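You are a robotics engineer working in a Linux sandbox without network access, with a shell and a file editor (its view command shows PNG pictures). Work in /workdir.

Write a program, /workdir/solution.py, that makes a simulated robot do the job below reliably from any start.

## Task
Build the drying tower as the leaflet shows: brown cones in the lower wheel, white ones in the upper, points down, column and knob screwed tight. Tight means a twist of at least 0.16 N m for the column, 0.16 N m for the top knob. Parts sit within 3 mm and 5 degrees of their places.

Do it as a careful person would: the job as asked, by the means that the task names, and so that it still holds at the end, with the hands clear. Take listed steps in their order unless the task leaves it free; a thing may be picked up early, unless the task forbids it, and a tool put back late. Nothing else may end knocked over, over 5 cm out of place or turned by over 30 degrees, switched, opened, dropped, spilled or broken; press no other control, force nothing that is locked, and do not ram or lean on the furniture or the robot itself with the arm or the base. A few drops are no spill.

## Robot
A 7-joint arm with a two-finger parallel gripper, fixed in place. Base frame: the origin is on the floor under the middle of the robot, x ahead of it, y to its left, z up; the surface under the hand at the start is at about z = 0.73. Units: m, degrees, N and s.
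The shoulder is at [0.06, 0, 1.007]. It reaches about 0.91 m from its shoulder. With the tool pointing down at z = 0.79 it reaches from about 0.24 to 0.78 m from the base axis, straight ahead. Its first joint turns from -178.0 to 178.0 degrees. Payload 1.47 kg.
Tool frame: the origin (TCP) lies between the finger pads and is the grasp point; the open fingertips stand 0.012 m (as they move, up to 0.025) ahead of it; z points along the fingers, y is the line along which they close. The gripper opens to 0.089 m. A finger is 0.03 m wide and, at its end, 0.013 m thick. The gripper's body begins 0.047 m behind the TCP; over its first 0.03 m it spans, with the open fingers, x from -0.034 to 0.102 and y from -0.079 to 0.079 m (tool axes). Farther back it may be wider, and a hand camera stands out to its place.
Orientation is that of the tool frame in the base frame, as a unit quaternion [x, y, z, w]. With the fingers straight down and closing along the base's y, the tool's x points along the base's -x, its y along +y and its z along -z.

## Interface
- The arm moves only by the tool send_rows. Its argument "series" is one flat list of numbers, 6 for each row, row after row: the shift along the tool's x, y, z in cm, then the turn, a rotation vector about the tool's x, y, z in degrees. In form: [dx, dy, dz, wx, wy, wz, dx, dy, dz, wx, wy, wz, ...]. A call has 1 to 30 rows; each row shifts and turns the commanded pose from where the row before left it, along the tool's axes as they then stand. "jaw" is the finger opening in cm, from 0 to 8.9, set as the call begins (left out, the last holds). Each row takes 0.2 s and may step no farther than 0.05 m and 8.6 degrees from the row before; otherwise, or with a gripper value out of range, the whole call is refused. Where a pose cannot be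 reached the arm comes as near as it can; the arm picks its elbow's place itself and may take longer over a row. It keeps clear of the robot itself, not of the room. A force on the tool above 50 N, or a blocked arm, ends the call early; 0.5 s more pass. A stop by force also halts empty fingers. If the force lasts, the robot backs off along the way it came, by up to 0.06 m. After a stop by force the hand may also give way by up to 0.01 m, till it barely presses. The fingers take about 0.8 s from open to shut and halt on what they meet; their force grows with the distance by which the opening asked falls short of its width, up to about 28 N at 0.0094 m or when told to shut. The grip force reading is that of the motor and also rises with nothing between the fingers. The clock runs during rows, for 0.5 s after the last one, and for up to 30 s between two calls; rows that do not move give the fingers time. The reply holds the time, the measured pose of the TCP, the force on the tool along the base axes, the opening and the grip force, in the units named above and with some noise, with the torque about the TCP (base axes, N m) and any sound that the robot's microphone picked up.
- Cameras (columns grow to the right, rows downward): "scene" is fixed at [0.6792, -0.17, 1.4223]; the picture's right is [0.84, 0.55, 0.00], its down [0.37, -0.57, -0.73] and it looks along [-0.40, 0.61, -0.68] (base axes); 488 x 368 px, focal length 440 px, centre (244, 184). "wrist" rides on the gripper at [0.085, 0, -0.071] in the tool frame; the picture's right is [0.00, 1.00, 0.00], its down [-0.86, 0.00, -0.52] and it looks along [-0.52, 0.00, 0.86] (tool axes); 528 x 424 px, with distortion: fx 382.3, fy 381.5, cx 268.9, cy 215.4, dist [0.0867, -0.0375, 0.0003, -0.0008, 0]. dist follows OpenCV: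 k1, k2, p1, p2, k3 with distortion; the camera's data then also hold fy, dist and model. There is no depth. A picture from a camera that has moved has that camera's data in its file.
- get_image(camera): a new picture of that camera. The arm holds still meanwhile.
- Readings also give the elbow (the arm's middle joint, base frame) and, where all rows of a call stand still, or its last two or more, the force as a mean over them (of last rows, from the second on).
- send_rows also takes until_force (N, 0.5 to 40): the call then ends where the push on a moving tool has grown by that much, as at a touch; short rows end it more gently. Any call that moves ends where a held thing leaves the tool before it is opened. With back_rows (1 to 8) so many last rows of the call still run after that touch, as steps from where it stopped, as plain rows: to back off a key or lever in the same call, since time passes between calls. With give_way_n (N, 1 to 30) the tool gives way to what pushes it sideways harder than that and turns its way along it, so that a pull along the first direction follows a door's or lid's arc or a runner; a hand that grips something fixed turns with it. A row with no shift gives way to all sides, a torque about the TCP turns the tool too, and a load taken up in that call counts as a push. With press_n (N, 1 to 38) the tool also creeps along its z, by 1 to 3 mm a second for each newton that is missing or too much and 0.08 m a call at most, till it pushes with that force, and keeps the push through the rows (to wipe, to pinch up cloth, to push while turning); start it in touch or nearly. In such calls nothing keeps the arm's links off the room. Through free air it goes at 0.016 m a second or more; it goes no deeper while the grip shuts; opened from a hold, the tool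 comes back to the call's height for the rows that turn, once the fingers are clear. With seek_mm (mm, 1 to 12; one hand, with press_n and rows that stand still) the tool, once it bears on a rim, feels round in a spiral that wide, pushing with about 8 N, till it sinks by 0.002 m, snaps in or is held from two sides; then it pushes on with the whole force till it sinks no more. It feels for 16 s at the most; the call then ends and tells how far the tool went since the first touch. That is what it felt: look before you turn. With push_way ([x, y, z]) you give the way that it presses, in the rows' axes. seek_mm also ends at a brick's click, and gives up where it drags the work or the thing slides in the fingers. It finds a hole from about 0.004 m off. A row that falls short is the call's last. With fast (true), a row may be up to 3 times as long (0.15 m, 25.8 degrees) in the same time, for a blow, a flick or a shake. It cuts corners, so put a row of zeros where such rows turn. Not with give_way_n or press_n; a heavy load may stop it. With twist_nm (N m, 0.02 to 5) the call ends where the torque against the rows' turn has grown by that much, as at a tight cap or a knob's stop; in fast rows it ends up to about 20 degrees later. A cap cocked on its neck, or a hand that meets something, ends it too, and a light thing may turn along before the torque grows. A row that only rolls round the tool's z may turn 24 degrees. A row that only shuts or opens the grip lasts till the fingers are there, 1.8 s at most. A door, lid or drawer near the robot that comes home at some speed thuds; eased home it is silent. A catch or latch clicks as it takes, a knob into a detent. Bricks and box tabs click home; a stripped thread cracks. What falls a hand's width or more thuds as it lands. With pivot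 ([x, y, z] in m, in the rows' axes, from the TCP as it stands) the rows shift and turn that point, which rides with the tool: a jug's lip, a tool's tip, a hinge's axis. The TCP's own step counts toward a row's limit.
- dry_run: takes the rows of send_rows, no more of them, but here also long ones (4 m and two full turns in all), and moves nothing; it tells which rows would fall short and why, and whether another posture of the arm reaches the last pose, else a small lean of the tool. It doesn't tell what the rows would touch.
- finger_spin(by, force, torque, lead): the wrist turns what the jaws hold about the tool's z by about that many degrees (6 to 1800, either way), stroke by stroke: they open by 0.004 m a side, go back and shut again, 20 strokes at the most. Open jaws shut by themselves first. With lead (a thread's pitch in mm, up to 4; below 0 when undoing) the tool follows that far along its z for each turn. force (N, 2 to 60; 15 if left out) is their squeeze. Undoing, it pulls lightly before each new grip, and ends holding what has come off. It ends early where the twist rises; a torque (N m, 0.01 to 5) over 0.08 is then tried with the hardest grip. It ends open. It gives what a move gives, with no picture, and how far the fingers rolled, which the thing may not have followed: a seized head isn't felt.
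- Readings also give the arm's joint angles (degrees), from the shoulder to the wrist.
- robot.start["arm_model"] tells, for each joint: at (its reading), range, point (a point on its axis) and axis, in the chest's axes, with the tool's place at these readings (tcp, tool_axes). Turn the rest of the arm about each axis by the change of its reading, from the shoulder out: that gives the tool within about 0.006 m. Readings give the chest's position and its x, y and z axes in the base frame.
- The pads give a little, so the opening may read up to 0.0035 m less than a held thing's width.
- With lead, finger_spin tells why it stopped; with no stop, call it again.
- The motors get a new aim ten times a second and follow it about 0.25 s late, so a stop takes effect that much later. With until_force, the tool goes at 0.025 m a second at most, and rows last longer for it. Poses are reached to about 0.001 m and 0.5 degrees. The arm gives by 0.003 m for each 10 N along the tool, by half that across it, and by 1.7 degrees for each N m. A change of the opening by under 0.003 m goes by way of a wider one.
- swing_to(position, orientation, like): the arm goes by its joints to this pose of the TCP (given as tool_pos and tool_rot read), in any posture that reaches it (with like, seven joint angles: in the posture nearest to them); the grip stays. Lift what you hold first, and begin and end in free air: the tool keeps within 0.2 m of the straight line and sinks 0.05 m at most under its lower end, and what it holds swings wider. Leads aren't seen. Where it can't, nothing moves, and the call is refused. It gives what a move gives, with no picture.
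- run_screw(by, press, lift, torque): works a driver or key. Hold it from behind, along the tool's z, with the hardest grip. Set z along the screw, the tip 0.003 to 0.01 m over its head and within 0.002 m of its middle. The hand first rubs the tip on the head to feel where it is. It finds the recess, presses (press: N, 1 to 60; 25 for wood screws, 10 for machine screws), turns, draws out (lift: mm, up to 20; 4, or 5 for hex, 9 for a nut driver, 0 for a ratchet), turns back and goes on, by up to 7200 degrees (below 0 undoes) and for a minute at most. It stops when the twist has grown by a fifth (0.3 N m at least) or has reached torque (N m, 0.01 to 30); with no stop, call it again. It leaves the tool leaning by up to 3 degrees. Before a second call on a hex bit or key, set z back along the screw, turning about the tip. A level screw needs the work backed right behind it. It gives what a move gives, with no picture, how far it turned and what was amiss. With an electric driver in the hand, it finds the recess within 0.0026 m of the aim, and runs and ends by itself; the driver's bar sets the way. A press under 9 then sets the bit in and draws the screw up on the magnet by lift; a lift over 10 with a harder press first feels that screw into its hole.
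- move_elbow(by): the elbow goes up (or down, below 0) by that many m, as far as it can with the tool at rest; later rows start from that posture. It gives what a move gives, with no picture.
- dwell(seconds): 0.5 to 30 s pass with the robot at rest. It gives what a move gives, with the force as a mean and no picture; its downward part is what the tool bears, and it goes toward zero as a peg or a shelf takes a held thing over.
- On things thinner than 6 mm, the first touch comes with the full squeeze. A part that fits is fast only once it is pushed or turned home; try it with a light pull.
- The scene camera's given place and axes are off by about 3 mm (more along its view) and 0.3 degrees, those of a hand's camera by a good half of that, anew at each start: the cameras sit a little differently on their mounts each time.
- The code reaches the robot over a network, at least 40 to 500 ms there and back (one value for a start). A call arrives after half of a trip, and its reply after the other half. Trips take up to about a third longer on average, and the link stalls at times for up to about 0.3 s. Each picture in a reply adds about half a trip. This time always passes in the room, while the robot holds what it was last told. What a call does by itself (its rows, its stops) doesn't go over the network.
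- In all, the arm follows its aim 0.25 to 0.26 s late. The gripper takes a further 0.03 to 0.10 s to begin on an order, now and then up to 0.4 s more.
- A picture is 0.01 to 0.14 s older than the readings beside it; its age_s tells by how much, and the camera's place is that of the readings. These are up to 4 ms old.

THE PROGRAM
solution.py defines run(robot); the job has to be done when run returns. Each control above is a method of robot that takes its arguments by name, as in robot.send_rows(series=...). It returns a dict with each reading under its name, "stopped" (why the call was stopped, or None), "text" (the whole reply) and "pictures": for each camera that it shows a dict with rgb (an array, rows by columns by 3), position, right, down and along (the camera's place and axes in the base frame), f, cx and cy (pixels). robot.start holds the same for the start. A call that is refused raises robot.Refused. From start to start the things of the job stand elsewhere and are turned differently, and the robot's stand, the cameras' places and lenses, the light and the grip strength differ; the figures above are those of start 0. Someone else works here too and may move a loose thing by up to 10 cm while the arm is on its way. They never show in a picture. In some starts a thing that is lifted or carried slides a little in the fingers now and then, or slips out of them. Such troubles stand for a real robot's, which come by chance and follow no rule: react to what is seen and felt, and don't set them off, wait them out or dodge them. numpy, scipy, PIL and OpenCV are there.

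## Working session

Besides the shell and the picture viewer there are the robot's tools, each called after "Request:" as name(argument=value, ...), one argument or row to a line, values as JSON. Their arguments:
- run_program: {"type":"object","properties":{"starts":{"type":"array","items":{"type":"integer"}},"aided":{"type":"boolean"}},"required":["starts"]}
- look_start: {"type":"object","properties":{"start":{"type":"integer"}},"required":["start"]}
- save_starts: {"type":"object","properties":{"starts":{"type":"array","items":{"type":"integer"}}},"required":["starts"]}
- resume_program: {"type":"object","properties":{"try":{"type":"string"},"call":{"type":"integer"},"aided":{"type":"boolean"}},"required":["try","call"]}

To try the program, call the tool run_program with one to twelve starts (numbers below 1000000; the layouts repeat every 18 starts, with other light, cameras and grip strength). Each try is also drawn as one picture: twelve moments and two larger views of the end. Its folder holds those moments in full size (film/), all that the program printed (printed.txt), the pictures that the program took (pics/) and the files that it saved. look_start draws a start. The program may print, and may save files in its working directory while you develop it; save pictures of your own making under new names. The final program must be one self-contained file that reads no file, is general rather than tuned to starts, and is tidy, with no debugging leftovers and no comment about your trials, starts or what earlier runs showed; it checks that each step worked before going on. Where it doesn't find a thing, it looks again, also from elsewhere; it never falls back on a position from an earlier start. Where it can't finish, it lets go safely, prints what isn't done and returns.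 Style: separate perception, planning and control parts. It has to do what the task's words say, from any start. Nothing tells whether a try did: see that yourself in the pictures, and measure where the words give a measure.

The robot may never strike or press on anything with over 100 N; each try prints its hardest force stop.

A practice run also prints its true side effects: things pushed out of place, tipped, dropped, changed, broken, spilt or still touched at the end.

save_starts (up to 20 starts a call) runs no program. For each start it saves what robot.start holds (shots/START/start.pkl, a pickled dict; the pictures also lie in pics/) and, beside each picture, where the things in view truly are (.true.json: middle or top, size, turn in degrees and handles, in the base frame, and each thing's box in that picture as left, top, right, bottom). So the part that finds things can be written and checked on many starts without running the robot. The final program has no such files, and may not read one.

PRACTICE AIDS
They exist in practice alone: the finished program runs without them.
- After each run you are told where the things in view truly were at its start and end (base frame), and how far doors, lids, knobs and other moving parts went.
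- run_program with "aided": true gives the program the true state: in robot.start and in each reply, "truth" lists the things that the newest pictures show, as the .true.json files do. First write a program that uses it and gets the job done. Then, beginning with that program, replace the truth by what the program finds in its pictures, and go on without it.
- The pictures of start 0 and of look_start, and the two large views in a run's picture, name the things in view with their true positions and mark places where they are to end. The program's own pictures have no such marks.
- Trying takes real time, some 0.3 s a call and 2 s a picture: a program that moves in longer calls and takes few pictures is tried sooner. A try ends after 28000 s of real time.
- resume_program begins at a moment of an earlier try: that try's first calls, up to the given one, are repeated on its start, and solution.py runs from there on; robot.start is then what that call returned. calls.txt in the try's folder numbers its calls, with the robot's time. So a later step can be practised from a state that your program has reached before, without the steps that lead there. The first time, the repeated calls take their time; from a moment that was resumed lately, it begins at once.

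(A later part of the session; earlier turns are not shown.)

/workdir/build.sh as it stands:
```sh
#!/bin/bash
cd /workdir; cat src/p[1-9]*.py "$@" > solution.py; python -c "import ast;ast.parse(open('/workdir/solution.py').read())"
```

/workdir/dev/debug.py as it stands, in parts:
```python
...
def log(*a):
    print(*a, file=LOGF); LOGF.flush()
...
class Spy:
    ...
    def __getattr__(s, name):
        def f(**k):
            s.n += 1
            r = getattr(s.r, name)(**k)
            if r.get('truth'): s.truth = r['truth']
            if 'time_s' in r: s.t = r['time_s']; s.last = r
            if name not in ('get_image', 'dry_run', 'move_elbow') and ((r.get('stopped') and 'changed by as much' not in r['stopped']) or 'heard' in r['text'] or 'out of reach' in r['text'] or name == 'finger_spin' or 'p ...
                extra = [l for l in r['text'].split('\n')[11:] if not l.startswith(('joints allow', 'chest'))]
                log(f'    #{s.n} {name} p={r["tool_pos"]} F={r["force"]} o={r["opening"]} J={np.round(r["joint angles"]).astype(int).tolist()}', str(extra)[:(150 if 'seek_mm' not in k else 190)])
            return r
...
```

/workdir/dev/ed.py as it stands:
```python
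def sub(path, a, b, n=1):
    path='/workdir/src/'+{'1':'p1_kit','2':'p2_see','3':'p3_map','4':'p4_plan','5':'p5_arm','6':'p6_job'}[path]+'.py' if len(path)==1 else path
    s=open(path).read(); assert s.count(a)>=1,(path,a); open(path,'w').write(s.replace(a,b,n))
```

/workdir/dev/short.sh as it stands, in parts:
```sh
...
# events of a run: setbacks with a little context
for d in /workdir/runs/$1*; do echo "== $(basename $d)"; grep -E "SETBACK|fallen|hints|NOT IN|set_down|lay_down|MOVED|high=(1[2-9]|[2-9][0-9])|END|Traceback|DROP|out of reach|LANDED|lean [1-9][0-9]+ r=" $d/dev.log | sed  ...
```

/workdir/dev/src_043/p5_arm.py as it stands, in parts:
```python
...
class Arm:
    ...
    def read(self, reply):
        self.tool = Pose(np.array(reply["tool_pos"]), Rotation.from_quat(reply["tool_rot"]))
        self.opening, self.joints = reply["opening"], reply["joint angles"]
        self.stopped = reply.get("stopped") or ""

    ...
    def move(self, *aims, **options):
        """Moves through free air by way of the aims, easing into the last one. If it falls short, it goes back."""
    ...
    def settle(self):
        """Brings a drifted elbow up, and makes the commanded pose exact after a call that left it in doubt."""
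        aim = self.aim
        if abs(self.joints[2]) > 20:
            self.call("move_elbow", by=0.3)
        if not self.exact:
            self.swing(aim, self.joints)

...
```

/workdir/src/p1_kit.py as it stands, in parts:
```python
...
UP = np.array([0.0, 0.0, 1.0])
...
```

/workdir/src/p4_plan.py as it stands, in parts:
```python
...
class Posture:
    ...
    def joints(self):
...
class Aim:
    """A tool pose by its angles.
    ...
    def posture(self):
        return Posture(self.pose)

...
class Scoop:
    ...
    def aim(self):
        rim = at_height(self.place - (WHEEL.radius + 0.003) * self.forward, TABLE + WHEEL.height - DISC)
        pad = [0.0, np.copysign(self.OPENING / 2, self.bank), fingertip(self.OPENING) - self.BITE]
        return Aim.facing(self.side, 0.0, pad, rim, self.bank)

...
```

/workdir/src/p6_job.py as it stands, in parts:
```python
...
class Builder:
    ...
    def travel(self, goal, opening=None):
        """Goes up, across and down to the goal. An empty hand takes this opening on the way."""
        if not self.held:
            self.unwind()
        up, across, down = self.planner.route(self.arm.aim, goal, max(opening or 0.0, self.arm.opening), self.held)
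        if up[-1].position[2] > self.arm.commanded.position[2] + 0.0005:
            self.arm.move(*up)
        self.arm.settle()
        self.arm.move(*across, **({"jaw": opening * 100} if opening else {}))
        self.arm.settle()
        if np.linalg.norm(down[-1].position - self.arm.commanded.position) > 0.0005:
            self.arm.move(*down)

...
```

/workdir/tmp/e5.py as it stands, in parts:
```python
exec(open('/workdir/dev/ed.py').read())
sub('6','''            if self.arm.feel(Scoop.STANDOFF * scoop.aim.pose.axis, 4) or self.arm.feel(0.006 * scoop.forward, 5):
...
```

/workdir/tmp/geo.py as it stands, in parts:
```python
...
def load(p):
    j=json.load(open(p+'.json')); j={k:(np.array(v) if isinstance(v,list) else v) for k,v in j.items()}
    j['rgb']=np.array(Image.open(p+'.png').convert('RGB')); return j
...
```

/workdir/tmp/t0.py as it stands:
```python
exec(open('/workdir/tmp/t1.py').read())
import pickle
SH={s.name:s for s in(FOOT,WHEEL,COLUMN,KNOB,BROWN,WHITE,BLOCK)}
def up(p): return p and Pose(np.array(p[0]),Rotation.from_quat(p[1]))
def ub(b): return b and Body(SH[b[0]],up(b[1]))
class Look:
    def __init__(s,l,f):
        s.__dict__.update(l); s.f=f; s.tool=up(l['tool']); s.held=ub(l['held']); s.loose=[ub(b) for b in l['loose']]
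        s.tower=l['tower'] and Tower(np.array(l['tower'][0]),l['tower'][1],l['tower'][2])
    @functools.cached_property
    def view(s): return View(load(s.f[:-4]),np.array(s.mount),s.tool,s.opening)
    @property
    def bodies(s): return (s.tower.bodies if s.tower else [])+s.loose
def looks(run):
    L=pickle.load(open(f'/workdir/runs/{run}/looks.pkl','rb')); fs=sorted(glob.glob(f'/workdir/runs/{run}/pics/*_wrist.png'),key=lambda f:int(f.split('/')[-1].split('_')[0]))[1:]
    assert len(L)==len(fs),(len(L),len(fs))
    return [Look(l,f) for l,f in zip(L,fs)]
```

```bash
cd /workdir && grep -h -E "fell short|out of reach" runs/03[0-9]*/dev.log runs/04*/dev.log | cut -c1-200 | tail -20; echo; grep -h -E "lowered.*pitch=(-?[5-8][0-9])" runs/03[4-9]*/dev.log runs/04*/dev.log | wc -l; cat dev/moves.py | head -60
```

```text
#589 !!! SETBACK the arm fell short of its aim
#412 !!! SETBACK the arm fell short of its aim
#415 !!! SETBACK the arm fell short of its aim
#417 !!! SETBACK the arm fell short of its aim
#418 !!! SETBACK the arm fell short of its aim
#419 !!! SETBACK the arm fell short of its aim
#420 !!! SETBACK the arm fell short of its aim
#421 !!! SETBACK the arm fell short of its aim
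#424 !!! SETBACK the arm fell short of its aim
#425 !!! SETBACK the arm fell short of its aim
#470 !!! SETBACK the arm fell short of its aim
#47 !!! SETBACK the arm fell short of its aim

12


_drops = sabotage
def sabotage(B):
    import random
    _drops(B)
    rng = random.Random(int(abs(B.middle) * 1000) + int(SPY.start['pictures']['wrist']['rgb'].sum()) % 1000 + SEED + 5)
    kind = rng.choice(['tower', 'tower', 'block', None]); when = [rng.choice([0, 1, 3, 7, 8, 10] if kind == 'tower' else [2, 4, 9, 11])]
    shift = heading(rng.random() * 360) * rng.uniform(.02, .1)
    mount, fetch, nm = Builder.mount, Builder.fetch, Strategy.next_move
    def mount2(s, step):
        if kind == 'tower' and s.scene.tower.done == when[0]:
            when[0] = -1; s.scene.tower = replace(s.scene.tower, position=s.scene.tower.position + shift); log(f'  DROP belief: tower shifted {shift * 1e3} at {s.scene.tower.done}')
        return mount(s, step)
    def fetch2(s, step):
        if kind == 'block' and s.scene.tower.done == when[0]:
            when[0] = -1; log(f'  DROP belief: block shifted {shift * 1e3}')
            for b in [b for b in s.scene.loose if b.shape is BLOCK or b.shape in CONES and s.scene.stands_ready(b)]: b.pose = b.pose.shifted(shift)
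        return fetch(s, step)
    forced = [0]
    def nm2(s):
        F = [b for b in s.scene.loose if b.shape is s.step.shape and 60 < b.pose.lean < 120]
        p = F and not forced[0] and s.planner.best_push(F[0], s.roll)
        if p: forced[0] = 1; log(f'  DROP forced push {brief(F[0])} {brief(p.aim)} way {wrap(bearing(p.shift) - bearing(F[0].pose.axis)):.0f}'); return p
        return nm(s)
    Builder.mount, Builder.fetch, Strategy.next_move = mount2, fetch2, nm2
SEED, MAXDROPS, KEEP = 3, 2, .1
CHANCE = {'wheel': .05, 'column': .45, 'knob': .9, 'brown cone': .03, 'white cone': .08}
```

```bash
cd /workdir && python - <<'EOF'
exec(open('/workdir/dev/ed.py').read())
sub('6','''        """Goes up, across and down to the goal. An empty hand takes this opening on the way."""
''','''        """Goes up, across and down to the goal. An empty hand takes this opening on the way.

        The arm swings its elbow out and down rather than roll its forearm, so such a roll is made in stages.
        """
''')
sub('6','''        self.arm.move(*across, **({"jaw": opening * 100} if opening else {}))
        self.arm.settle()
''','''        for _, stage in itertools.groupby(across, key=lambda aim: round(aim.posture.joints[4] / 30)):
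            self.arm.move(*stage, **({"jaw": opening * 100} if opening else {}))
            self.arm.settle()
''')
sub('/workdir/dev/debug.py',"            if 'time_s' in r: s.t","            if name == 'send_rows' and abs(r['joint angles'][2]) > 45: log(f'    #{s.n} ELBOW J={np.round(r[\"joint angles\"]).astype(int).tolist()} z={r[\"elbow\"][2]} tool z={r[\"tool_pos\"][2]}')\n            if 'time_s' in r: s.t")
EOF
cat dev/drops.py; ./build.sh dev/debug.py dev/wdrops.py
```

```text
def sabotage(B):
    import random
    rng = random.Random(int(abs(B.middle) * 1000) + int(SPY.start['pictures']['wrist']['rgb'].sum()) % 1000 + SEED)
    count = [0]; travel = Builder.travel; per = collections.Counter()
    def travel2(s, goal, opening=None):
        if not s.held or count[0] >= MAXDROPS or per[s.scene.tower.done] >= 1 or rng.random() > CHANCE[s.held.shape.name] or level_distance(goal.position, s.arm.tool.position) < 0.03:
            return travel(s, goal, opening)
        count[0] += 1; per[s.scene.tower.done] += 1
        legs = s.planner.route(s.arm.aim, goal, s.arm.opening, s.held)
        way = [s.arm.aim] + [a for leg in legs for a in leg]
        way = [b for a, c in zip(way, way[1:]) for b in a.line_to(c, 0.036, 8.0) if np.linalg.norm(c.position - a.position) > 1e-4]
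        k = rng.randrange(0, len(way))
        s.arm.send([a.pose for a in way[:k]] or [s.arm.commanded])
        log(f'  DROP {brief(s.carried)} at row {k}/{len(way)} tower {level_distance(s.carried.middle, s.scene.tower.position):.3f}')
        s.arm.width = None
        if rng.random() < KEEP: raise Setback('deliberate half slip')
        s.arm.jaw = HANDLES[s.held.shape].wide
        s.arm.send([a.pose for a in (way[k:k + 1] * 2)], jaw=HANDLES[s.held.shape].wide * 100)
        s.arm.call('dwell', s.arm.commanded, seconds=1.5)
        raise Setback('deliberate drop')
    Builder.travel = travel2
SEED, MAXDROPS, KEEP = 2, 3, .2
CHANCE = {'wheel': .3, 'column': .6, 'knob': .7, 'brown cone': .08, 'white cone': .1}
```

Request:
run_program(
  starts=[124,125,128,129,130,132,133,140],
  aided=true,
)

```text
start 124: the program ran to its end; ended at 2517 s after 745 calls; force stops 0; side effects: none; picture: runs/046_start124/film.png
truly, at the start (base frame, m): tower foot middle [0.336, 0.023, 0.765], turned -173.0 degrees; cone wheel middle [0.411, 0.265, 0.75], turned 94.0 degrees; cone wheel middle [0.564, 0.319, 0.75], turned -7.0 degrees; brown cone middle [0.467, -0.055, 0.78], turned -88.0 degrees; brown cone middle [0.468, -0.093, 0.78], turned -88.0 degrees; brown cone middle [0.47, -0.131, 0.78], turned -88.0 degrees; brown cone middle [0.471, -0.169, 0.78], turned -88.0 degrees; brown cone middle [0.473, -0.207, 0.78], turned -88.0 degrees; white cone middle [0.512, -0.053, 0.78], turned -88.0 degrees; white cone middle [0.513, -0.091, 0.78], turned -88.0 degrees; white cone middle [0.515, -0.129, 0.78], turned -88.0 degrees; white cone middle [0.516, -0.167, 0.78], turned -88.0 degrees; white cone middle [0.518, -0.205, 0.78], turned -88.0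 degrees; column middle [0.337, 0.404, 0.786], turned -106.0 degrees; top knob middle [0.585, -0.034, 0.741], turned -31.0 degrees; carrying block middle [0.492, -0.13, 0.745], turned -88.0 degrees
truly, at the end (base frame, m): tower foot middle [0.336, 0.023, 0.765], turned -173.0 degrees; cone wheel middle [0.377, 0.335, 0.75], turned -145.0 degrees; cone wheel middle [0.337, 0.023, 0.77], turned -65.0 degrees; brown cone middle [0.303, -0.006, 0.795], turned -141.0 degrees; brown cone middle [0.294, 0.046, 0.795], turned 15.0 degrees; brown cone middle [0.311, 0.044, 0.814], turned 155.0 degrees; brown cone middle [0.352, 0.002, 0.779], turned 124.0 degrees; white cone middle [0.512, -0.053, 0.78], turned -88.0 degrees; white cone middle [0.513, -0.091, 0.78], turned -88.0 degrees; white cone middle [0.515, -0.129, 0.78], turned -88.0 degrees; white cone middle [0.516, -0.167, 0.78], turned -88.0 degrees; white cone middle [0.518, -0.205, 0.78], turned -88.0 degrees; column middle [0.336, 0.023, 0.847], turned -168.0 degrees; top knob middle [0.585, -0.034, 0.741], turned -31.0 degrees
RESULT the brown cone cannot be gripped where it is

start 125: the program ran to its end; ended at 1443 s after 564 calls; force stops 0; side effects: none; picture: runs/046_start125/film.png
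truly, at the start (base frame, m): tower foot middle [0.391, 0.458, 0.765], turned -128.0 degrees; cone wheel middle [0.205, 0.575, 0.75], turned 47.0 degrees; cone wheel middle [0.276, 0.745, 0.75], turned -120.0 degrees; brown cone middle [0.43, 0.275, 0.78], turned -39.0 degrees; brown cone middle [0.46, 0.251, 0.78], turned -39.0 degrees; brown cone middle [0.489, 0.227, 0.78], turned -39.0 degrees; brown cone middle [0.519, 0.204, 0.78], turned -39.0 degrees; brown cone middle [0.549, 0.18, 0.78], turned -39.0 degrees; white cone middle [0.458, 0.31, 0.78], turned -39.0 degrees; white cone middle [0.488, 0.286, 0.78], turned -39.0 degrees; white cone middle [0.517, 0.262, 0.78], turned -39.0 degrees; white cone middle [0.547, 0.239, 0.78], turned -39.0 degrees; white cone middle [0.577, 0.215, 0.78], turned -39.0 degrees; column middle [0.033, 0.66, 0.786], turned -79.0 degrees; top knob middle [0.43, 0.582, 0.741], turned -152.0 degrees; carrying block middle [0.503, 0.245, 0.745], turned -39.0 degrees
truly, at the end (base frame, m): tower foot middle [0.391, 0.458, 0.765], turned -128.0 degrees; cone wheel middle [0.39, 0.459, 0.77], turned 55.0 degrees; cone wheel middle [0.391, 0.458, 0.872], turned -89.0 degrees; brown cone middle [0.434, 0.444, 0.795], turned -55.0 degrees; brown cone middle [0.391, 0.412, 0.795], turned 82.0 degrees; white cone middle [0.458, 0.31, 0.78], turned -39.0 degrees; white cone middle [0.488, 0.286, 0.78], turned -39.0 degrees; white cone middle [0.517, 0.262, 0.78], turned -39.0 degrees; white cone middle [0.547, 0.238, 0.78], turned -39.0 degrees; white cone middle [0.577, 0.215, 0.78], turned -39.0 degrees; column middle [0.391, 0.458, 0.847], turned -133.0 degrees; top knob middle [0.43, 0.582, 0.741], turned -152.0 degrees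; carrying block middle [0.503, 0.245, 0.745], turned -39.0 degrees; leaflet middle [0.645, 0.709, 0.863], turned -40.0 degrees
RESULT enough

start 128: the program ran to its end; ended at 1525 s after 582 calls; force stops 0; side effects: none; picture: runs/046_start128/film.png
truly, at the start (base frame, m): tower foot middle [0.338, 0.488, 0.765], turned -110.0 degrees; cone wheel middle [0.08, 0.537, 0.75], turned -38.0 degrees; cone wheel middle [0.202, 0.658, 0.75], turned -136.0 degrees; brown cone middle [0.43, 0.36, 0.78], turned -59.0 degrees; brown cone middle [0.449, 0.328, 0.78], turned -59.0 degrees; brown cone middle [0.469, 0.295, 0.78], turned -59.0 degrees; brown cone middle [0.488, 0.263, 0.78], turned -59.0 degrees; brown cone middle [0.508, 0.23, 0.78], turned -59.0 degrees; white cone middle [0.468, 0.384, 0.78], turned -59.0 degrees; white cone middle [0.488, 0.351, 0.78], turned -59.0 degrees; white cone middle [0.507, 0.318, 0.78], turned -59.0 degrees; white cone middle [0.527, 0.286, 0.78], turned -59.0 degrees; white cone middle [0.546, 0.253, 0.78], turned -59.0 degrees; column middle [0.015, 0.742, 0.786], turned -34.0 degrees; top knob middle [0.42, 0.607, 0.741], turned 95.0 degrees; carrying block middle [0.488, 0.307, 0.745], turned -59.0 degrees
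truly, at the end (base frame, m): tower foot middle [0.338, 0.488, 0.765], turned -110.0 degrees; cone wheel middle [0.338, 0.488, 0.872], turned -14.0 degrees; cone wheel middle [0.338, 0.488, 0.77], turned -85.0 degrees; brown cone middle [0.295, 0.47, 0.795], turned -80.0 degrees; brown cone middle [0.342, 0.441, 0.795], turned -25.0 degrees; brown cone middle [0.382, 0.477, 0.795], turned -76.0 degrees; white cone middle [0.468, 0.384, 0.78], turned -59.0 degrees; white cone middle [0.488, 0.351, 0.78], turned -59.0 degrees; white cone middle [0.507, 0.318, 0.78], turned -59.0 degrees; white cone middle [0.527, 0.286, 0.78], turned -59.0 degrees; white cone middle [0.546, 0.253, 0.78], turned -59.0 degrees; column middle [0.338, 0.488, 0.847], turned -80.0 degrees; top knob middle [0.42, 0.607, 0.741], turned 95.0 degrees; carrying block middle [0.488, 0.307, 0.745], turned -59.0 degrees; leaflet middle [0.492, 0.774, 0.863], turned -46.0 degrees
RESULT enough

start 129: the program ran to its end; ended at 1715 s after 667 calls; force stops 0; side effects: none; picture: runs/046_start129/film.png
truly, at the start (base frame, m): tower foot middle [0.138, 0.406, 0.765], turned 21.0 degrees; cone wheel middle [-0.03, 0.572, 0.75], turned -164.0 degrees; cone wheel middle [0.217, 0.752, 0.75], turned -132.0 degrees; brown cone middle [0.379, 0.39, 0.78], turned -61.0 degrees; brown cone middle [0.397, 0.356, 0.78], turned -61.0 degrees; brown cone middle [0.416, 0.323, 0.78], turned -61.0 degrees; brown cone middle [0.434, 0.29, 0.78], turned -61.0 degrees; brown cone middle [0.452, 0.257, 0.78], turned -61.0 degrees; white cone middle [0.418, 0.411, 0.78], turned -61.0 degrees; white cone middle [0.437, 0.378, 0.78], turned -61.0 degrees; white cone middle [0.455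, 0.345, 0.78], turned -61.0 degrees; white cone middle [0.474, 0.312, 0.78], turned -61.0 degrees; white cone middle [0.492, 0.278, 0.78], turned -61.0 degrees; column middle [0.09, 0.639, 0.786], turned -30.0 degrees; top knob middle [0.202, 0.593, 0.741], turned -70.0 degrees; carrying block middle [0.435, 0.334, 0.745], turned -61.0 degrees
truly, at the end (base frame, m): tower foot middle [0.138, 0.406, 0.765], turned 21.0 degrees; cone wheel middle [0.137, 0.406, 0.77], turned 150.0 degrees; cone wheel middle [0.138, 0.406, 0.872], turned 78.0 degrees; brown cone middle [0.103, 0.375, 0.795], turned -65.0 degrees; brown cone middle [0.184, 0.41, 0.795], turned -6.0 degrees; brown cone middle [0.156, 0.363, 0.795], turned 155.0 degrees; white cone middle [0.418, 0.411, 0.78], turned -61.0 degrees; white cone middle [0.437, 0.378, 0.78], turned -61.0 degrees; white cone middle [0.455, 0.345, 0.78], turned -61.0 degrees; white cone middle [0.473, 0.311, 0.78], turned -61.0 degrees; white cone middle [0.492, 0.278, 0.78], turned -61.0 degrees; column middle [0.138, 0.406, 0.847], turned -18.0 degrees; top knob middle [0.217, 0.623, 0.741], turned -23.0 degrees; carrying block middle [0.435, 0.334, 0.745], turned -61.0 degrees
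RESULT enough

start 130: the program ran to its end; ended at 1799 s after 597 calls; force stops 0; side effects: none; picture: runs/046_start130/film.png
truly, at the start (base frame, m): tower foot middle [0.441, 0.466, 0.765], turned 100.0 degrees; cone wheel middle [0.161, 0.589, 0.75], turned 156.0 degrees; cone wheel middle [0.349, 0.652, 0.75], turned 64.0 degrees; brown cone middle [0.53, 0.294, 0.78], turned -23.0 degrees; brown cone middle [0.565, 0.279, 0.78], turned -23.0 degrees; brown cone middle [0.6, 0.265, 0.78], turned -23.0 degrees; brown cone middle [0.635, 0.25, 0.78], turned -23.0 degrees; brown cone middle [0.67, 0.235, 0.78], turned -23.0 degrees; white cone middle [0.547, 0.336, 0.78], turned -23.0 degrees; white cone middle [0.582, 0.321, 0.78], turned -23.0 degrees; white cone middle [0.617, 0.306, 0.78], turned -23.0 degrees; white cone middle [0.652, 0.292, 0.78], turned -23.0 degrees; white cone middle [0.687, 0.277, 0.78], turned -23.0 degrees; column middle [0.147, 0.732, 0.786], turned -46.0 degrees; top knob middle [0.271, 0.533, 0.741], turned 119.0 degrees; carrying block middle [0.608, 0.286, 0.745], turned -23.0 degrees
truly, at the end (base frame, m): tower foot middle [0.441, 0.466, 0.765], turned 100.0 degrees; cone wheel middle [0.161, 0.632, 0.75], turned 166.0 degrees; cone wheel middle [0.441, 0.466, 0.77], turned 49.0 degrees; brown cone middle [0.417, 0.506, 0.795], turned 53.0 degrees; brown cone middle [0.091, 0.947, 0.734], turned 53.0 degrees; brown cone middle [0.396, 0.456, 0.795], turned 7.0 degrees; brown cone middle [0.484, 0.448, 0.795], turned -40.0 degrees; brown cone middle [0.471, 0.502, 0.795], turned 71.0 degrees; white cone middle [0.547, 0.336, 0.78], turned -23.0 degrees; white cone middle [0.582,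 0.321, 0.78], turned -23.0 degrees; white cone middle [0.617, 0.306, 0.78], turned -23.0 degrees; white cone middle [0.652, 0.292, 0.78], turned -23.0 degrees; white cone middle [0.687, 0.277, 0.78], turned -23.0 degrees; column middle [0.441, 0.466, 0.847], turned -64.0 degrees; top knob middle [0.227, 0.513, 0.741], turned -165.0 degrees
RESULT the brown cone was not found

start 132: the program ran to its end; ended at 2299 s after 998 calls; force stops 0; side effects: none; picture: runs/046_start132/film.png
truly, at the start (base frame, m): tower foot middle [0.386, 0.357, 0.765], turned 91.0 degrees; cone wheel middle [0.169, 0.493, 0.75], turned 136.0 degrees; cone wheel middle [0.3, 0.781, 0.75], turned 171.0 degrees; brown cone middle [0.591, 0.346, 0.78], turned -74.0 degrees; brown cone middle [0.601, 0.31, 0.78], turned -74.0 degrees; brown cone middle [0.612, 0.273, 0.78], turned -74.0 degrees; brown cone middle [0.622, 0.237, 0.78], turned -74.0 degrees; brown cone middle [0.632, 0.2, 0.78], turned -74.0 degrees; white cone middle [0.634, 0.359, 0.78], turned -74.0 degrees; white cone middle [0.645, 0.322, 0.78], turned -74.0 degrees; white cone middle [0.655, 0.286, 0.78], turned -74.0 degrees; white cone middle [0.665, 0.249, 0.78], turned -74.0 degrees; white cone middle [0.676, 0.213, 0.78], turned -74.0 degrees; column middle [0.089, 0.586, 0.786], turned -15.0 degrees; top knob middle [0.436, 0.521, 0.741], turned -65.0 degrees; carrying block middle [0.633, 0.279, 0.745], turned -74.0 degrees
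truly, at the end (base frame, m): tower foot middle [0.386, 0.357, 0.765], turned 91.0 degrees; cone wheel middle [0.386, 0.357, 0.872], turned -166.0 degrees; cone wheel middle [0.387, 0.356, 0.77], turned 121.0 degrees; brown cone middle [0.342, 0.345, 0.795], turned -134.0 degrees; brown cone middle [0.362, 0.396, 0.795], turned 41.0 degrees; white cone middle [0.634, 0.359, 0.78], turned -74.0 degrees; white cone middle [0.644, 0.322, 0.78], turned -74.0 degrees; white cone middle [0.665, 0.249, 0.78], turned -74.0 degrees; white cone middle [0.676, 0.212, 0.78], turned -74.0 degrees; column middle [0.386, 0.357, 0.847], turned -33.0 degrees; top knob middle [0.436, 0.521, 0.741], turned -65.0 degrees; carrying block middle [0.633, 0.279, 0.745], turned -74.0 degrees; leaflet middle [0.67, 0.566, 0.863], turned -39.0 degrees
RESULT enough

start 133: the program ran to its end; ended at 1738 s after 651 calls; force stops 0; side effects: none; picture: runs/046_start133/film.png
truly, at the start (base frame, m): tower foot middle [0.203, 0.311, 0.765], turned -74.0 degrees; cone wheel middle [0.079, 0.577, 0.75], turned -126.0 degrees; cone wheel middle [0.186, 0.679, 0.75], turned -133.0 degrees; brown cone middle [0.349, 0.417, 0.78], turned -22.0 degrees; brown cone middle [0.384, 0.403, 0.78], turned -22.0 degrees; brown cone middle [0.419, 0.389, 0.78], turned -22.0 degrees; brown cone middle [0.455, 0.375, 0.78], turned -22.0 degrees; brown cone middle [0.49, 0.361, 0.78], turned -22.0 degrees; white cone middle [0.365, 0.459, 0.78], turned -22.0 degrees; white cone middle [0.4, 0.445, 0.78], turned -22.0 degrees; white cone middle [0.436, 0.431, 0.78], turned -22.0 degrees; white cone middle [0.471, 0.417, 0.78], turned -22.0 degrees; white cone middle [0.506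, 0.403, 0.78], turned -22.0 degrees; column middle [-0.086, 0.641, 0.786], turned -67.0 degrees; top knob middle [0.115, 0.43, 0.741], turned 38.0 degrees; carrying block middle [0.427, 0.41, 0.745], turned -22.0 degrees
truly, at the end (base frame, m): tower foot middle [0.203, 0.311, 0.765], turned -74.0 degrees; cone wheel middle [0.203, 0.312, 0.872], turned 64.0 degrees; cone wheel middle [0.203, 0.312, 0.77], turned 136.0 degrees; brown cone middle [0.249, 0.305, 0.795], turned -54.0 degrees; brown cone middle [0.211, 0.266, 0.795], turned 34.0 degrees; brown cone middle [0.163, 0.29, 0.795], turned 31.0 degrees; white cone middle [0.365, 0.459, 0.78], turned -22.0 degrees; white cone middle [0.4, 0.445, 0.78], turned -22.0 degrees; white cone middle [0.436, 0.431, 0.78], turned -22.0 degrees; white cone middle [0.471, 0.417, 0.78], turned -22.0 degrees; white cone middle [0.506, 0.403, 0.78], turned -22.0 degrees; column middle [0.203, 0.311, 0.847], turned -74.0 degrees; top knob middle [0.115, 0.43, 0.741], turned 38.0 degrees; carrying block middle [0.427, 0.41, 0.745], turned -22.0 degrees
RESULT enough

start 140: the program ran to its end; ended at 1144 s after 402 calls; force stops 0; side effects: none; picture: runs/046_start140/film.png
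truly, at the start (base frame, m): tower foot middle [0.342, 0.452, 0.765], turned -46.0 degrees; cone wheel middle [0.16, 0.562, 0.75], turned -135.0 degrees; cone wheel middle [0.376, 0.672, 0.75], turned 37.0 degrees; brown cone middle [0.479, 0.396, 0.78], turned -58.0 degrees; brown cone middle [0.499, 0.364, 0.78], turned -58.0 degrees; brown cone middle [0.519, 0.331, 0.78], turned -58.0 degrees; brown cone middle [0.539, 0.299, 0.78], turned -58.0 degrees; brown cone middle [0.559, 0.267, 0.78], turned -58.0 degrees; white cone middle [0.517, 0.42, 0.78], turned -58.0 degrees; white cone middle [0.537, 0.387, 0.78], turned -58.0 degrees; white cone middle [0.557, 0.355, 0.78], turned -58.0 degrees; white cone middle [0.577, 0.323, 0.78], turned -58.0 degrees; white cone middle [0.597, 0.291, 0.78], turned -58.0 degrees; column middle [0.248, 0.761, 0.786], turned -69.0 degrees; top knob middle [0.259, 0.374, 0.741], turned -125.0 degrees
truly, at the end (base frame, m): tower foot middle [0.342, 0.451, 0.765], turned -47.0 degrees; cone wheel middle [0.658, 0.143, 0.75], turned 167.0 degrees; cone wheel middle [0.343, 0.452, 0.77], turned 6.0 degrees; brown cone middle [0.352, 0.497, 0.795], turned 1.0 degrees; brown cone middle [0.362, 0.411, 0.795], turned -6.0 degrees; brown cone middle [0.331, 0.495, 0.778], turned -26.0 degrees; brown cone middle [0.388, 0.457, 0.795], turned -43.0 degrees; brown cone middle [0.309, 0.421, 0.795], turned -30.0 degrees; white cone middle [0.517, 0.42, 0.78], turned -58.0 degrees; white cone middle [0.537, 0.387, 0.78], turned -58.0 degrees; white cone middle [0.557, 0.355, 0.78], turned -58.0 degrees; white cone middle [0.577, 0.323, 0.78], turned -58.0 degrees; white cone middle [0.597, 0.291, 0.78], turned -58.0 degrees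; column middle [0.342, 0.451, 0.847], turned -52.0 degrees; top knob middle [0.259, 0.374, 0.741], turned -125.0 degrees; carrying block middle [0.538, 0.343, 0.745], turned -58.0 degrees
RESULT the arm fell short of its aim
```

```bash
cd /workdir && for s in 124 130 140; do echo "== $s"; grep -E "SETBACK|fallen|DROP step 7|LANDED|END|ELBOW|push|check_cones|take " runs/046_start$s/dev.log | sed -n '/DROP step 7/,$p' | sed -E "s/ J=[^]]*]$//; s/ t=[0-9.]+ cpu=[0-9]+//" | cut -c1-150 | head -48; done
```

```text
== 124
  DROP step 7 wheel(0.29@9 z208) lean 0 tower 0.027
  LANDED [([71, 136, 20], 180), ([0, 1, 40], 0)]
#224 !!! SETBACK deliberate drop
  fallen wheel(0.38@24 z20) lean 180 share 0.91 err [ 1. -0.  0.] lean 180.0/180 yaw 14.2
  LANDED flip wheel(0.38@24 z20) lean 180
    #265 ELBOW J=[0, 20, 65, 136, -59, 77, 64] z=1.2755 tool z=0.8304
    #268 ELBOW J=[4, 24, 50, 139, -70, 70, 67] z=1.2593 tool z=0.7739
    #269 ELBOW J=[3, 24, 50, 139, -71, 69, 67] z=1.2628 tool z=0.7735
    #270 ELBOW J=[-5, 8, 53, 143, -62, 62, 54] z=1.2951 tool z=0.8302
    #271 ELBOW J=[-5, 8, 53, 143, -62, 62, 54] z=1.2951 tool z=0.8303
    #272 ELBOW J=[-5, 3, 54, 143, -57, 60, 49] z=1.2984 tool z=0.8482
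    #275 ELBOW J=[-7, -4, 51, 143, -42, 51, 35] z=1.3006 tool z=0.861
  fallen wheel(0.46@47 z20) lean 0 share 0.88 err [0.5 0.1 0. ] lean 0.0/0 yaw 0.2
#314 check_cones 
#328 !!! SETBACK a brown cone is out of its place
  fallen brown cone(0.24@-1 z65) lean 6 share 0.79 err [ 0.5 -0.1  0.3] lean 5.9/4
  fallen brown cone(0.24@-1 z66) lean 4 share 0.90 err [0.5 0.1 1.2] lean 4.4/4
  fallen brown cone(0.25@10 z84) lean 22 share 0.72 err [ 0.1 -0.1  0.3] lean 21.9/21
  fallen brown cone(0.29@1 z49) lean 87 share 0.80 err [1.7 0.6 0.1] lean 86.7/88
  fallen brown cone(0.26@10 z84) lean 21 share 0.71 err [0.5 0.  0.3] lean 21.2/21
#446 !!! SETBACK the brown cone cannot be gripped where it is
  fallen brown cone(0.24@-1 z66) lean 5 share 0.87 err [0.6 0.1 0.6] lean 4.9/4
  fallen brown cone(0.24@-1 z66) lean 4 share 0.91 err [0.6 0.3 1.1] lean 4.3/4
  fallen brown cone(0.29@1 z49) lean 88 share 0.75 err [1.5 0.6 0.1] lean 87.6/88
  fallen brown cone(0.25@10 z85) lean 22 share 0.68 err [-0.5  0.3  1. ] lean 21.5/21
#537 !!! SETBACK the brown cone cannot be gripped where it is
  fallen brown cone(0.24@-1 z66) lean 5 share 0.86 err [ 0.5 -0.   0.6] lean 4.9/4
  fallen brown cone(0.24@-1 z66) lean 4 share 0.90 err [ 0.7 -0.1  1.1] lean 4.5/4
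  fallen brown cone(0.25@10 z85) lean 21 share 0.72 err [-0.2 -0.1  0.7] lean 21.4/21
#613 !!! SETBACK the brown cone cannot be gripped where it is
  fallen brown cone(0.24@-1 z66) lean 4 share 0.88 err [ 0.7 -0.1  1.2] lean 4.3/4
  fallen brown cone(0.24@-1 z66) lean 4 share 0.90 err [0.7 0.1 0.9] lean 4.4/4
  fallen brown cone(0.29@0 z48) lean 88 share 0.65 err [ 1.7  0.5 -0.6] lean 87.7/88
#685 !!! SETBACK the brown cone cannot be gripped where it is
  fallen brown cone(0.24@-1 z66) lean 5 share 0.86 err [0.6 0.1 1.3] lean 4.8/4
  fallen brown cone(0.24@-1 z66) lean 5 share 0.87 err [ 0.6 -0.1  1.5] lean 4.6/4
#745 !!! SETBACK the brown cone cannot be gripped where it is
END #745 t=2516.0 done=4 cpu=979
== 130
  DROP step 7 wheel(0.59@55 z208) lean 0 tower 0.050
  LANDED [([-184, 100, 21], 174), ([0, -1, 40], 0)]
#247 !!! SETBACK deliberate drop
  fallen wheel(0.60@71 z22) lean 174 share 0.85 err [-0.6  0.7  0.5] lean 174.1/174 yaw -27.1
  fallen knob(0.54@72 z11) lean 0 share 0.77 err [0.3 0.7 0.1] lean 0.0/0
  LANDED flip wheel(0.60@71 z22) lean 174
  fallen wheel(0.64@11 z20) lean 0 share 0.86 err [0.3 0.8 0. ] lean 0.0/0 yaw -0.1
#322 check_cones 
#334 take wheel(0.64@11 z20) lean 0 r=0.641 roll=-0 pitch=0
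  DROP step 7 wheel(0.56@41 z175) lean 0 tower 0.105
  LANDED [([-43, -108, 42], 23), ([1, -1, 40], 0)]
#348 !!! SETBACK deliberate drop
  fallen wheel(0.49@47 z42) lean 23 share 0.90 err [-0.2  0.5  0. ] lean 23.2/23 yaw -2.2
#372 take wheel(0.49@47 z42) lean 23 r=0.484 roll=24 pitch=10
#386 check_cones 
#398 !!! SETBACK a brown cone is out of its place
  fallen brown cone(0.56@48 z42) lean 5 share 0.00 err [ 39.6 -38.4 -22.9] lean 5.0/0
#435 !!! SETBACK the brown cone was not found
  fallen brown cone(0.56@48 z42) lean 5 share 0.00 err [-47.1 -30.7 -22.9] lean 4.7/0
#477 !!! SETBACK the brown cone was not found
  fallen brown cone(0.56@48 z42) lean 5 share 0.00 err [-45.8 -30.5 -22.9] lean 5.2/0
#519 !!! SETBACK the brown cone was not found
  fallen brown cone(0.56@48 z42) lean 5 share 0.00 err [ 40.7 -38.5 -22.9] lean 4.8/0
#561 !!! SETBACK the brown cone was not found
  fallen brown cone(0.56@48 z42) lean 5 share 0.00 err [-46.3 -30.6 -22.9] lean 4.9/0
#597 !!! SETBACK the brown cone was not found
END #597 t=1798.7 done=6 cpu=769
== 140
  DROP step 7 wheel(0.53@61 z208) lean 0 tower 0.025
  LANDED [([-107, 69, 20], 180), ([-1, 0, 40], 0)]
#236 !!! SETBACK deliberate drop
  fallen wheel(0.55@71 z20) lean 180 share 0.81 err [ 1.  -0.2  0. ] lean 180.0/180 yaw 28.2
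#261 push 
  fallen wheel(0.50@77 z20) lean 180 share 0.70 err [-0.4 -0.6  0. ] lean 180.0/179 yaw -26.0
  LANDED flip wheel(0.50@77 z20) lean 180
  fallen wheel(0.62@13 z20) lean 0 share 0.85 err [1.1 0.4 0. ] lean 0.0/0 yaw 0.3
#318 check_cones 
#336 !!! SETBACK a brown cone is out of its place
  fallen brown cone(0.55@60 z49) lean 88 share 0.65 err [ 0.7 -0.2  0.5] lean 88.4/88
#355 take brown cone(0.55@60 z49) lean 88 r=0.532 roll=-62 pitch=60
#378 !!! SETBACK the arm fell short of its aim
#380 !!! SETBACK the arm fell short of its aim
#382 !!! SETBACK the arm fell short of its aim
#384 !!! SETBACK the arm fell short of its aim
#386 !!! SETBACK the arm fell short of its aim
#388 !!! SETBACK the arm fell short of its aim
#390 !!! SETBACK the arm fell short of its aim
#392 !!! SETBACK the arm fell short of its aim
#394 !!! SETBACK the arm fell short of its aim
#396 !!! SETBACK the arm fell short of its aim
#398 !!! SETBACK the arm fell short of its aim
END #402 t=1143.7 done=6 cpu=290
```

```bash
cd /workdir && grep -h "ELBOW" runs/046*/dev.log | cut -c1-110 | head -30; echo; for d in runs/046*; do echo $d $(grep -A7 check_cones $d/dev.log | grep -o -E "share [0-9.]+ dz [-0-9.]+" | awk '{printf "%s/%s ", $2, $4}'); done; grep -h -c "hardest press" runs/046*/dev.log | tr '\n' ' '
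```

```text
    #265 ELBOW J=[0, 20, 65, 136, -59, 77, 64] z=1.2755 tool z=0.8304
    #268 ELBOW J=[4, 24, 50, 139, -70, 70, 67] z=1.2593 tool z=0.7739
    #269 ELBOW J=[3, 24, 50, 139, -71, 69, 67] z=1.2628 tool z=0.7735
    #270 ELBOW J=[-5, 8, 53, 143, -62, 62, 54] z=1.2951 tool z=0.8302
    #271 ELBOW J=[-5, 8, 53, 143, -62, 62, 54] z=1.2951 tool z=0.8303
    #272 ELBOW J=[-5, 3, 54, 143, -57, 60, 49] z=1.2984 tool z=0.8482
    #275 ELBOW J=[-7, -4, 51, 143, -42, 51, 35] z=1.3006 tool z=0.861
    #1 ELBOW J=[97, -36, -57, 104, -30, 96, -138] z=1.2627 tool z=1.1188
    #2 ELBOW J=[97, -36, -57, 104, -30, 96, -138] z=1.2627 tool z=1.1188
    #422 ELBOW J=[34, 8, 47, 110, -6, 65, -40] z=1.2923 tool z=0.9736
    #425 ELBOW J=[35, 12, 46, 115, -10, 57, -38] z=1.2877 tool z=0.9153
    #427 ELBOW J=[33, 6, 47, 106, -5, 70, -41] z=1.2953 tool z=0.9999
    #430 ELBOW J=[31, 12, 56, 104, -10, 70, -123] z=1.2857 tool z=0.9935
    #433 ELBOW J=[34, 19, 52, 113, -18, 56, -118] z=1.2718 tool z=0.8982
    #80 ELBOW J=[38, 6, 47, 107, -4, 69, -127] z=1.2967 tool z=0.9975
    #83 ELBOW J=[40, 13, 45, 118, -11, 54, -122] z=1.2843 tool z=0.8967
    #416 ELBOW J=[37, 8, 48, 113, -7, 62, -36] z=1.2931 tool z=0.9529
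    #474 ELBOW J=[37, 8, 48, 113, -7, 62, -36] z=1.2897 tool z=0.9528
    #511 ELBOW J=[36, 8, 49, 113, -7, 62, -36] z=1.2924 tool z=0.952
    #542 ELBOW J=[65, 25, -47, 106, 21, 58, -58] z=1.2582 tool z=0.8898
    #27 ELBOW J=[2, 13, 48, 119, -12, 52, -35] z=1.2866 tool z=0.8903
    #33 ELBOW J=[-11, 12, 62, 123, -14, 52, -124] z=1.2869 tool z=0.8904
    #79 ELBOW J=[10, 14, 50, 115, -13, 56, -32] z=1.2832 tool z=0.9077
    #82 ELBOW J=[11, 16, 49, 116, -15, 54, -31] z=1.2805 tool z=0.8899
    #84 ELBOW J=[9, 9, 51, 111, -8, 64, -36] z=1.2899 tool z=0.9603
    #87 ELBOW J=[2, 8, 60, 116, -8, 60, -123] z=1.2944 tool z=0.9418
    #90 ELBOW J=[5, 14, 58, 120, -15, 53, -118] z=1.2813 tool z=0.8907
    #304 ELBOW J=[22, -2, 45, 114, 2, 67, 46] z=1.3015 tool z=0.9934
    #307 ELBOW J=[23, 3, 46, 122, -3, 56, 50] z=1.2988 tool z=0.9233
    #309 ELBOW J=[23, -1, 45, 117, 1, 64, 47] z=1.3033 tool z=0.9734

runs/046_start124 0.91/1.3 0.90/0.5 0.86/0.5 0.73/1.4 0.87/1.5 0.16/-0.1 0.76/0.3 0.16/-1.7 0.38/-0.1
runs/046_start125 0.83/0.7 0.87/1.5 0.89/0.8 0.80/0.1 0.88/0.4 0.83/1.4 0.86/1.0 0.88/0.8 0.85/0.7 0.39/-1.6 0.86/1.0 0.93/0.7 0.88/0.7 0.14/-0.6 0.86/0.4 0.84/0.8 0.91/0.6 0.87/0.8 0.88/0.5 0.88/0.8
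runs/046_start128 0.92/0.9 0.90/0.6 0.94/0.7 0.92/1.1 0.88/0.5 0.92/1.0 0.94/0.9 0.95/0.9 0.92/1.0 0.93/0.9 0.93/0.8 0.93/0.7 0.94/0.6 0.92/0.9 0.33/2.2 0.92/0.9 0.88/1.2 0.94/0.7 0.89/1.1 0.95/0.8
runs/046_start129 0.94/1.0 0.92/0.5 0.90/0.9 0.90/0.9 0.90/1.2 0.12/-0.8 0.90/1.2 0.84/0.6 0.85/0.7 0.91/1.0 0.92/1.1 0.89/0.3 0.86/0.7 0.95/1.1 0.95/1.0 0.95/1.0 0.91/0.4 0.88/0.4 0.93/1.0 0.93/0.8
runs/046_start130 0.90/0.9 0.85/0.4 0.88/0.5 0.91/0.3 0.81/0.1 0.88/0.5 0.90/0.3 0.78/0.5 0.83/0.8 0.88/0.6 0.87/0.4 0.84/0.1 0.80/0.6 0.12/1.6 0.86/0.2
runs/046_start132 0.87/0.2 0.89/0.7 0.88/0.4 0.93/0.9 0.91/0.4 0.35/0.3 0.14/1.6 0.13/-1.8 0.87/0.2 0.84/1.1 0.89/0.4 0.83/1.1 0.94/0.4 0.87/0.4 0.88/0.6 0.90/0.6 0.81/0.6 0.88/1.2
runs/046_start133 0.86/1.2 0.87/1.2 0.86/1.3 0.89/0.9 0.87/0.3 0.85/1.0 0.34/2.9 0.87/1.0 0.86/0.7 0.89/0.5 0.91/0.9 0.85/1.5 0.87/0.9 0.94/0.7 0.86/1.2 0.81/1.3 0.17/-0.5 0.77/-1.3 0.88/0.7 0.87/1.3 0.88/0.5 0.86/1.3 0.91/0.9 0.90/1.2 0.89/0.8
runs/046_start140 0.89/0.9 0.89/0.9 0.88/0.5 0.83/0.9 0.75/0.4 0.91/0.8 0.94/0.9 0.19/1.3 0.71/0.3 0.85/0.5
0 0 0 0 0 0 0 0 
```

```bash
cd /workdir && sed -n '/#355 /,$p' runs/046_start140/dev.log | cut -c1-200 | head -30; sed -n '355,384p' runs/046_start140/calls.txt | tr '\n' ';'; echo; grep -l "#412 !!! SETBACK the arm fell" runs/*/dev.log
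```

```text
#355 t=977.1 cpu=249 take brown cone(0.55@60 z49) lean 88 r=0.532 roll=-62 pitch=60 J=[77, 10, -20, 107, 4, 63, 128]
  locate brown cone share 0.63 moved [-0.  -0.4  0. ] 0.0 err [ 0.7 -0.5  0.5] lean 88.4/88
  locate brown cone share 0.63 moved [0.1 0.4 0. ] 0.0 err [ 0.7 -0.1  0.5] lean 88.4/88
#366 t=1015.2 cpu=251 mount brown cone J=[103, 34, -15, 112, -67, 58, 138]
  held brown cone at [22.3  0.  86.2] same o=0.0113 err [-3.2 -0.4 -0.4] lean 0.3/8
  tower share 0.73 moved [0. 0. 0.] [-41.7   0. ] err [0.6 0.  0. ] lean 0.0/0 yaw -0.0
  lowered high=19.9 r=0.595 roll=19 pitch=-29 off [-1.3  1.   0. ]
    #377 send_rows p=[0.3484, 0.5196, 0.8659] F=[0.2, -0.2, -0.5] o=0.0113 J=[65, 69, -4, 25, -5, 113, -18] []
#378 !!! SETBACK the arm fell short of its aim
#378 t=1039.6 cpu=256 recover  J=[66, 65, -5, 33, -4, 109, -18]
#378 t=1039.6 cpu=256 set_down 5 seats lean 0 J=[66, 65, -5, 33, -4, 109, -18]
#380 !!! SETBACK the arm fell short of its aim
#380 t=1045.7 cpu=259 lay_down  J=[67, 65, -7, 34, -2, 108, -18]
#382 !!! SETBACK the arm fell short of its aim
#382 t=1053.1 cpu=261 recover  J=[67, 65, -8, 34, -2, 108, -18]
#382 t=1053.1 cpu=261 set_down 5 seats lean 0 J=[67, 65, -8, 34, -2, 108, -18]
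#384 !!! SETBACK the arm fell short of its aim
#384 t=1060.8 cpu=264 lay_down  J=[66, 65, -6, 34, -3, 108, -18]
#386 !!! SETBACK the arm fell short of its aim
#386 t=1070.6 cpu=266 recover  J=[66, 65, -6, 34, -3, 109, -18]
#386 t=1070.6 cpu=266 set_down 5 seats lean 0 J=[66, 65, -6, 34, -3, 109, -18]
#388 !!! SETBACK the arm fell short of its aim
#388 t=1079.0 cpu=269 lay_down  J=[67, 65, -6, 34, -2, 108, -18]
#390 !!! SETBACK the arm fell short of its aim
#390 t=1087.8 cpu=271 recover  J=[67, 64, -6, 35, -2, 108, -18]
#390 t=1087.8 cpu=271 set_down 5 seats lean 0 J=[67, 64, -6, 35, -2, 108, -18]
#392 !!! SETBACK the arm fell short of its aim
#392 t=1098.6 cpu=276 lay_down  J=[66, 65, -6, 34, -3, 109, -18]
#394 !!! SETBACK the arm fell short of its aim
#394 t=1110.6 cpu=279 withdraw  J=[67, 65, -8, 34, -1, 109, -18]
355 977.3 s get_image;356 994.5 s send_rows;357 996.4 s send_rows;358 999.7 s send_rows;359 1002.5 s send_rows;360 1004.0 s send_rows;361 1004.2 s get_image;362 1005.8 s send_rows;363 1010.1 s send_rows;364 1010.3 s get_image;365 1011.9 s send_rows;366 1015.2 s send_rows;367 1019.5 s send_rows;368 1021.0 s send_rows;369 1022.5 s send_rows;370 1024.5 s send_rows;371 1026.2 s send_rows;372 1029.5 s send_rows;373 1029.7 s get_image;374 1033.9 s send_rows;375 1035.7 s send_rows;376 1037.3 s send_rows;377 1038.2 s send_rows;378 1039.6 s send_rows;379 1043.9 s send_rows;380 1045.7 s send_rows;381 1050.4 s send_rows;382 1053.1 s send_rows;383 1058.4 s send_rows;384 1060.8 s send_rows;
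runs/028_start3/dev.log
runs/030_start43/dev.log
```

```bash
cd /workdir && grep -h -A14 -E "check_cones|final_check" runs/03[0-9]*/dev.log runs/04*/dev.log | grep -E "seated" | awk '{for(i=1;i<=NF;i++) if($i=="share") s=$(i+1); if (s<0.7) print}' | cut -c1-120 | sort -k5 -n | tail -32
```

```text
  seated brown cone share 0.14 dz 0.4 lean 0.8 err [ 40.2 -18.6  53. ] lean 0.0/99
  seated brown cone share 0.14 dz 1.6 lean 1.0 err [-36.5  17.   16. ] lean 0.0/88
  seated brown cone share 0.15 dz 0.9 lean 1.6 err [-29.2  41.3  53. ] lean 0.0/98
  seated brown cone share 0.16 dz -0.1 lean 1.3 err [30.9 25.3 16. ] lean 0.0/88
  seated brown cone share 0.16 dz -1.7 lean 0.8 err [ 35.1  22.9 -19. ] lean 0.0/21
  seated brown cone share 0.17 dz -0.5 lean 1.3 err [ 34.4 -26.2  16. ] lean 0.0/88
  seated brown cone share 0.19 dz 1.3 lean 2.3 err [-18.6   7.4  16. ] lean 0.0/88
  seated brown cone share 0.21 dz 0.5 lean 0.7 err [ 0.5 -3.5  0. ] lean 0.0/4
  seated brown cone share 0.33 dz 2.2 lean 0.4 err [2.2 0.5 0. ] lean 0.0/5
  seated brown cone share 0.34 dz 2.9 lean 1.5 err [-1.1  2.3  0. ] lean 0.0/5
  seated brown cone share 0.35 dz 0.3 lean 2.0 err [-2.1 -2.4  0. ] lean 0.0/5
  seated brown cone share 0.38 dz -0.1 lean 1.8 err [ 3.  -1.8  0. ] lean 0.0/5
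  seated brown cone share 0.39 dz -1.6 lean 1.5 err [-3.1 -0.6  0. ] lean 0.0/4
  seated white cone share 0.54 dz 0.6 lean 1.5 err [-2.2 -1.2  0. ] lean 0.0/0
  seated white cone share 0.58 dz 0.9 lean 1.1 err [ 0.6 -0.4  0. ] lean 0.0/0
  seated white cone share 0.60 dz -0.1 lean 1.6 err [2.2 0.9 0. ] lean 0.0/0
  seated white cone share 0.61 dz 0.5 lean 1.3 err [-1.8 -0.6  0. ] lean 0.0/0
  seated white cone share 0.62 dz 0.0 lean 2.6 err [-3.4  0.1  0. ] lean 0.0/4
  seated white cone share 0.64 dz 0.2 lean 0.9 err [-0.5  0.2  0. ] lean 0.0/0
  seated white cone share 0.64 dz 1.5 lean 0.5 err [-0.4 -0.7  0. ] lean 0.0/0
  seated white cone share 0.65 dz 1.1 lean 0.6 err [-0.7 -0.7  0. ] lean 0.0/0
  seated white cone share 0.65 dz 1.2 lean 0.9 err [-0.4 -0.1  0. ] lean 0.0/0
  seated white cone share 0.66 dz 1.1 lean 0.2 err [-0.3  0.   0. ] lean 0.0/0
  seated white cone share 0.66 dz 1.2 lean 0.8 err [ 0.9 -0.1  0. ] lean 0.0/0
  seated white cone share 0.66 dz 1.4 lean 0.9 err [0.1 0.6 0. ] lean 0.0/0
  seated white cone share 0.66 dz 1.5 lean 0.5 err [-0.9  0.1  0. ] lean 0.0/0
  seated white cone share 0.68 dz 1.0 lean 1.3 err [-1.1 -1.4  0. ] lean 0.0/0
  seated white cone share 0.68 dz 1.1 lean 0.8 err [0.6 1.4 0. ] lean 0.0/0
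  seated white cone share 0.68 dz 1.1 lean 1.0 err [-1.  -0.4  0. ] lean 0.0/0
  seated white cone share 0.69 dz 0.3 lean 1.3 err [0.5 1.9 0. ] lean 0.0/0
  seated white cone share 0.69 dz 1.2 lean 0.9 err [1.7 0.7 0. ] lean 0.0/0
  seated white cone share 0.69 dz 1.3 lean 0.8 err [-1.2 -0.5  0. ] lean 0.0/0
```

```bash
cd /workdir && grep -l "share 0.62 dz 0.0 lean 2.6" runs/*/dev.log; cat > tmp/r1.py <<'EOF'
exec(open('/workdir/tmp/t0.py').read())
st=pickle.load(open(sorted(glob.glob('/workdir/shots/*/start.pkl'))[0],'rb'))
print([j['range'] for j in st['arm_model']['joints']] if 'joints' in st['arm_model'] else st['arm_model'].keys())
np.set_printoptions(precision=3)
p=np.array([0.3484, 0.5196, 0.8659])
for dz in (-0.03,-0.02,0,0.02,0.05):
    a=Aim(p+dz*UP,19,-29); print(dz,np.linalg.norm(a.posture.wrist),np.round(a.posture.joints),a.reachable)
EOF
python tmp/r1.py; grep -h -B2 "fell short" runs/028_start3/dev.log runs/030_start43/dev.log runs/03[1-9]*/dev.log runs/04[0-5]*/dev.log | grep -E "send_rows|lowered" | cut -c1-200 | head
```

```text
runs/031_start44/dev.log
dict_keys(['at', 'range', 'point', 'axis', 'slides', 'tcp', 'tool_axes'])
-0.03 0.6463962181547772 [ 64.  67.   0.  33.  -8. 108. -16.] False
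-0.02 0.6476993562603887 [ 64.  68.   0.  30.  -8. 110. -16.] False
0 0.6507553620131459 [ 64.  70.   0.  23.  -8. 115. -17.] False
0.02 0.6544270536607287 [ 65.  68.   0.  23.  -8. 117. -17.] False
0.05 0.6610286027140155 [ 65.  66.   0.  23.  -8. 119. -18.] False
    #374 send_rows p=[0.4317, 0.243, 0.8383] F=[-0.8, -1.2, 0.7] o=0.011 J=[-75, 83, 72, 160, -175, 51, 87] ['hardest press of base, trunk or arm so far: 86 N', 'stops so far: 4']
  lowered high=26.3 r=0.443 roll=0 pitch=68 off [ 0.7  0.4 33.7]
    #386 send_rows p=[0.4323, 0.2431, 0.8387] F=[0.3, 0.0, 0.5] o=0.0106 J=[-75, 83, 72, 160, -175, 51, 89] ['hardest press of base, trunk or arm so far: 86 N', 'stops so far: 4']
  lowered high=26.7 r=0.443 roll=0 pitch=68 off [ 1.3  0.5 34.1]
    #398 send_rows p=[0.4321, 0.2433, 0.839] F=[0.2, -0.9, -0.1] o=0.0106 J=[-74, 83, 72, 160, -176, 51, 89] ['hardest press of base, trunk or arm so far: 86 N', 'stops so far: 4']
  lowered high=27.2 r=0.443 roll=0 pitch=67 off [ 1.   0.6 34.3]
    #410 send_rows p=[0.4319, 0.2422, 0.8272] F=[-0.3, -0.7, -0.2] o=0.0106 J=[-75, 84, 70, 160, -175, 51, 86] ['hardest press of base, trunk or arm so far: 86 N', 'stops so far: 4']
  lowered high=14.9 r=0.444 roll=0 pitch=66 off [ 0.7 -0.5 22.2]
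    #416 send_rows p=[0.4314, 0.2427, 0.8343] F=[-0.3, -0.8, -0.5] o=0.0106 J=[-74, 81, 72, 160, -175, 51, 90] ['hardest press of base, trunk or arm so far: 86 N', 'stops so far: 4']
    #420 send_rows p=[0.3986, 0.2212, 0.8495] F=[0.5, 0.8, 0.0] o=0.0233 J=[-88, 90, 67, 168, -175, 50, 75] ['hardest press of base, trunk or arm so far: 86 N', 'stops so far: 4']
```

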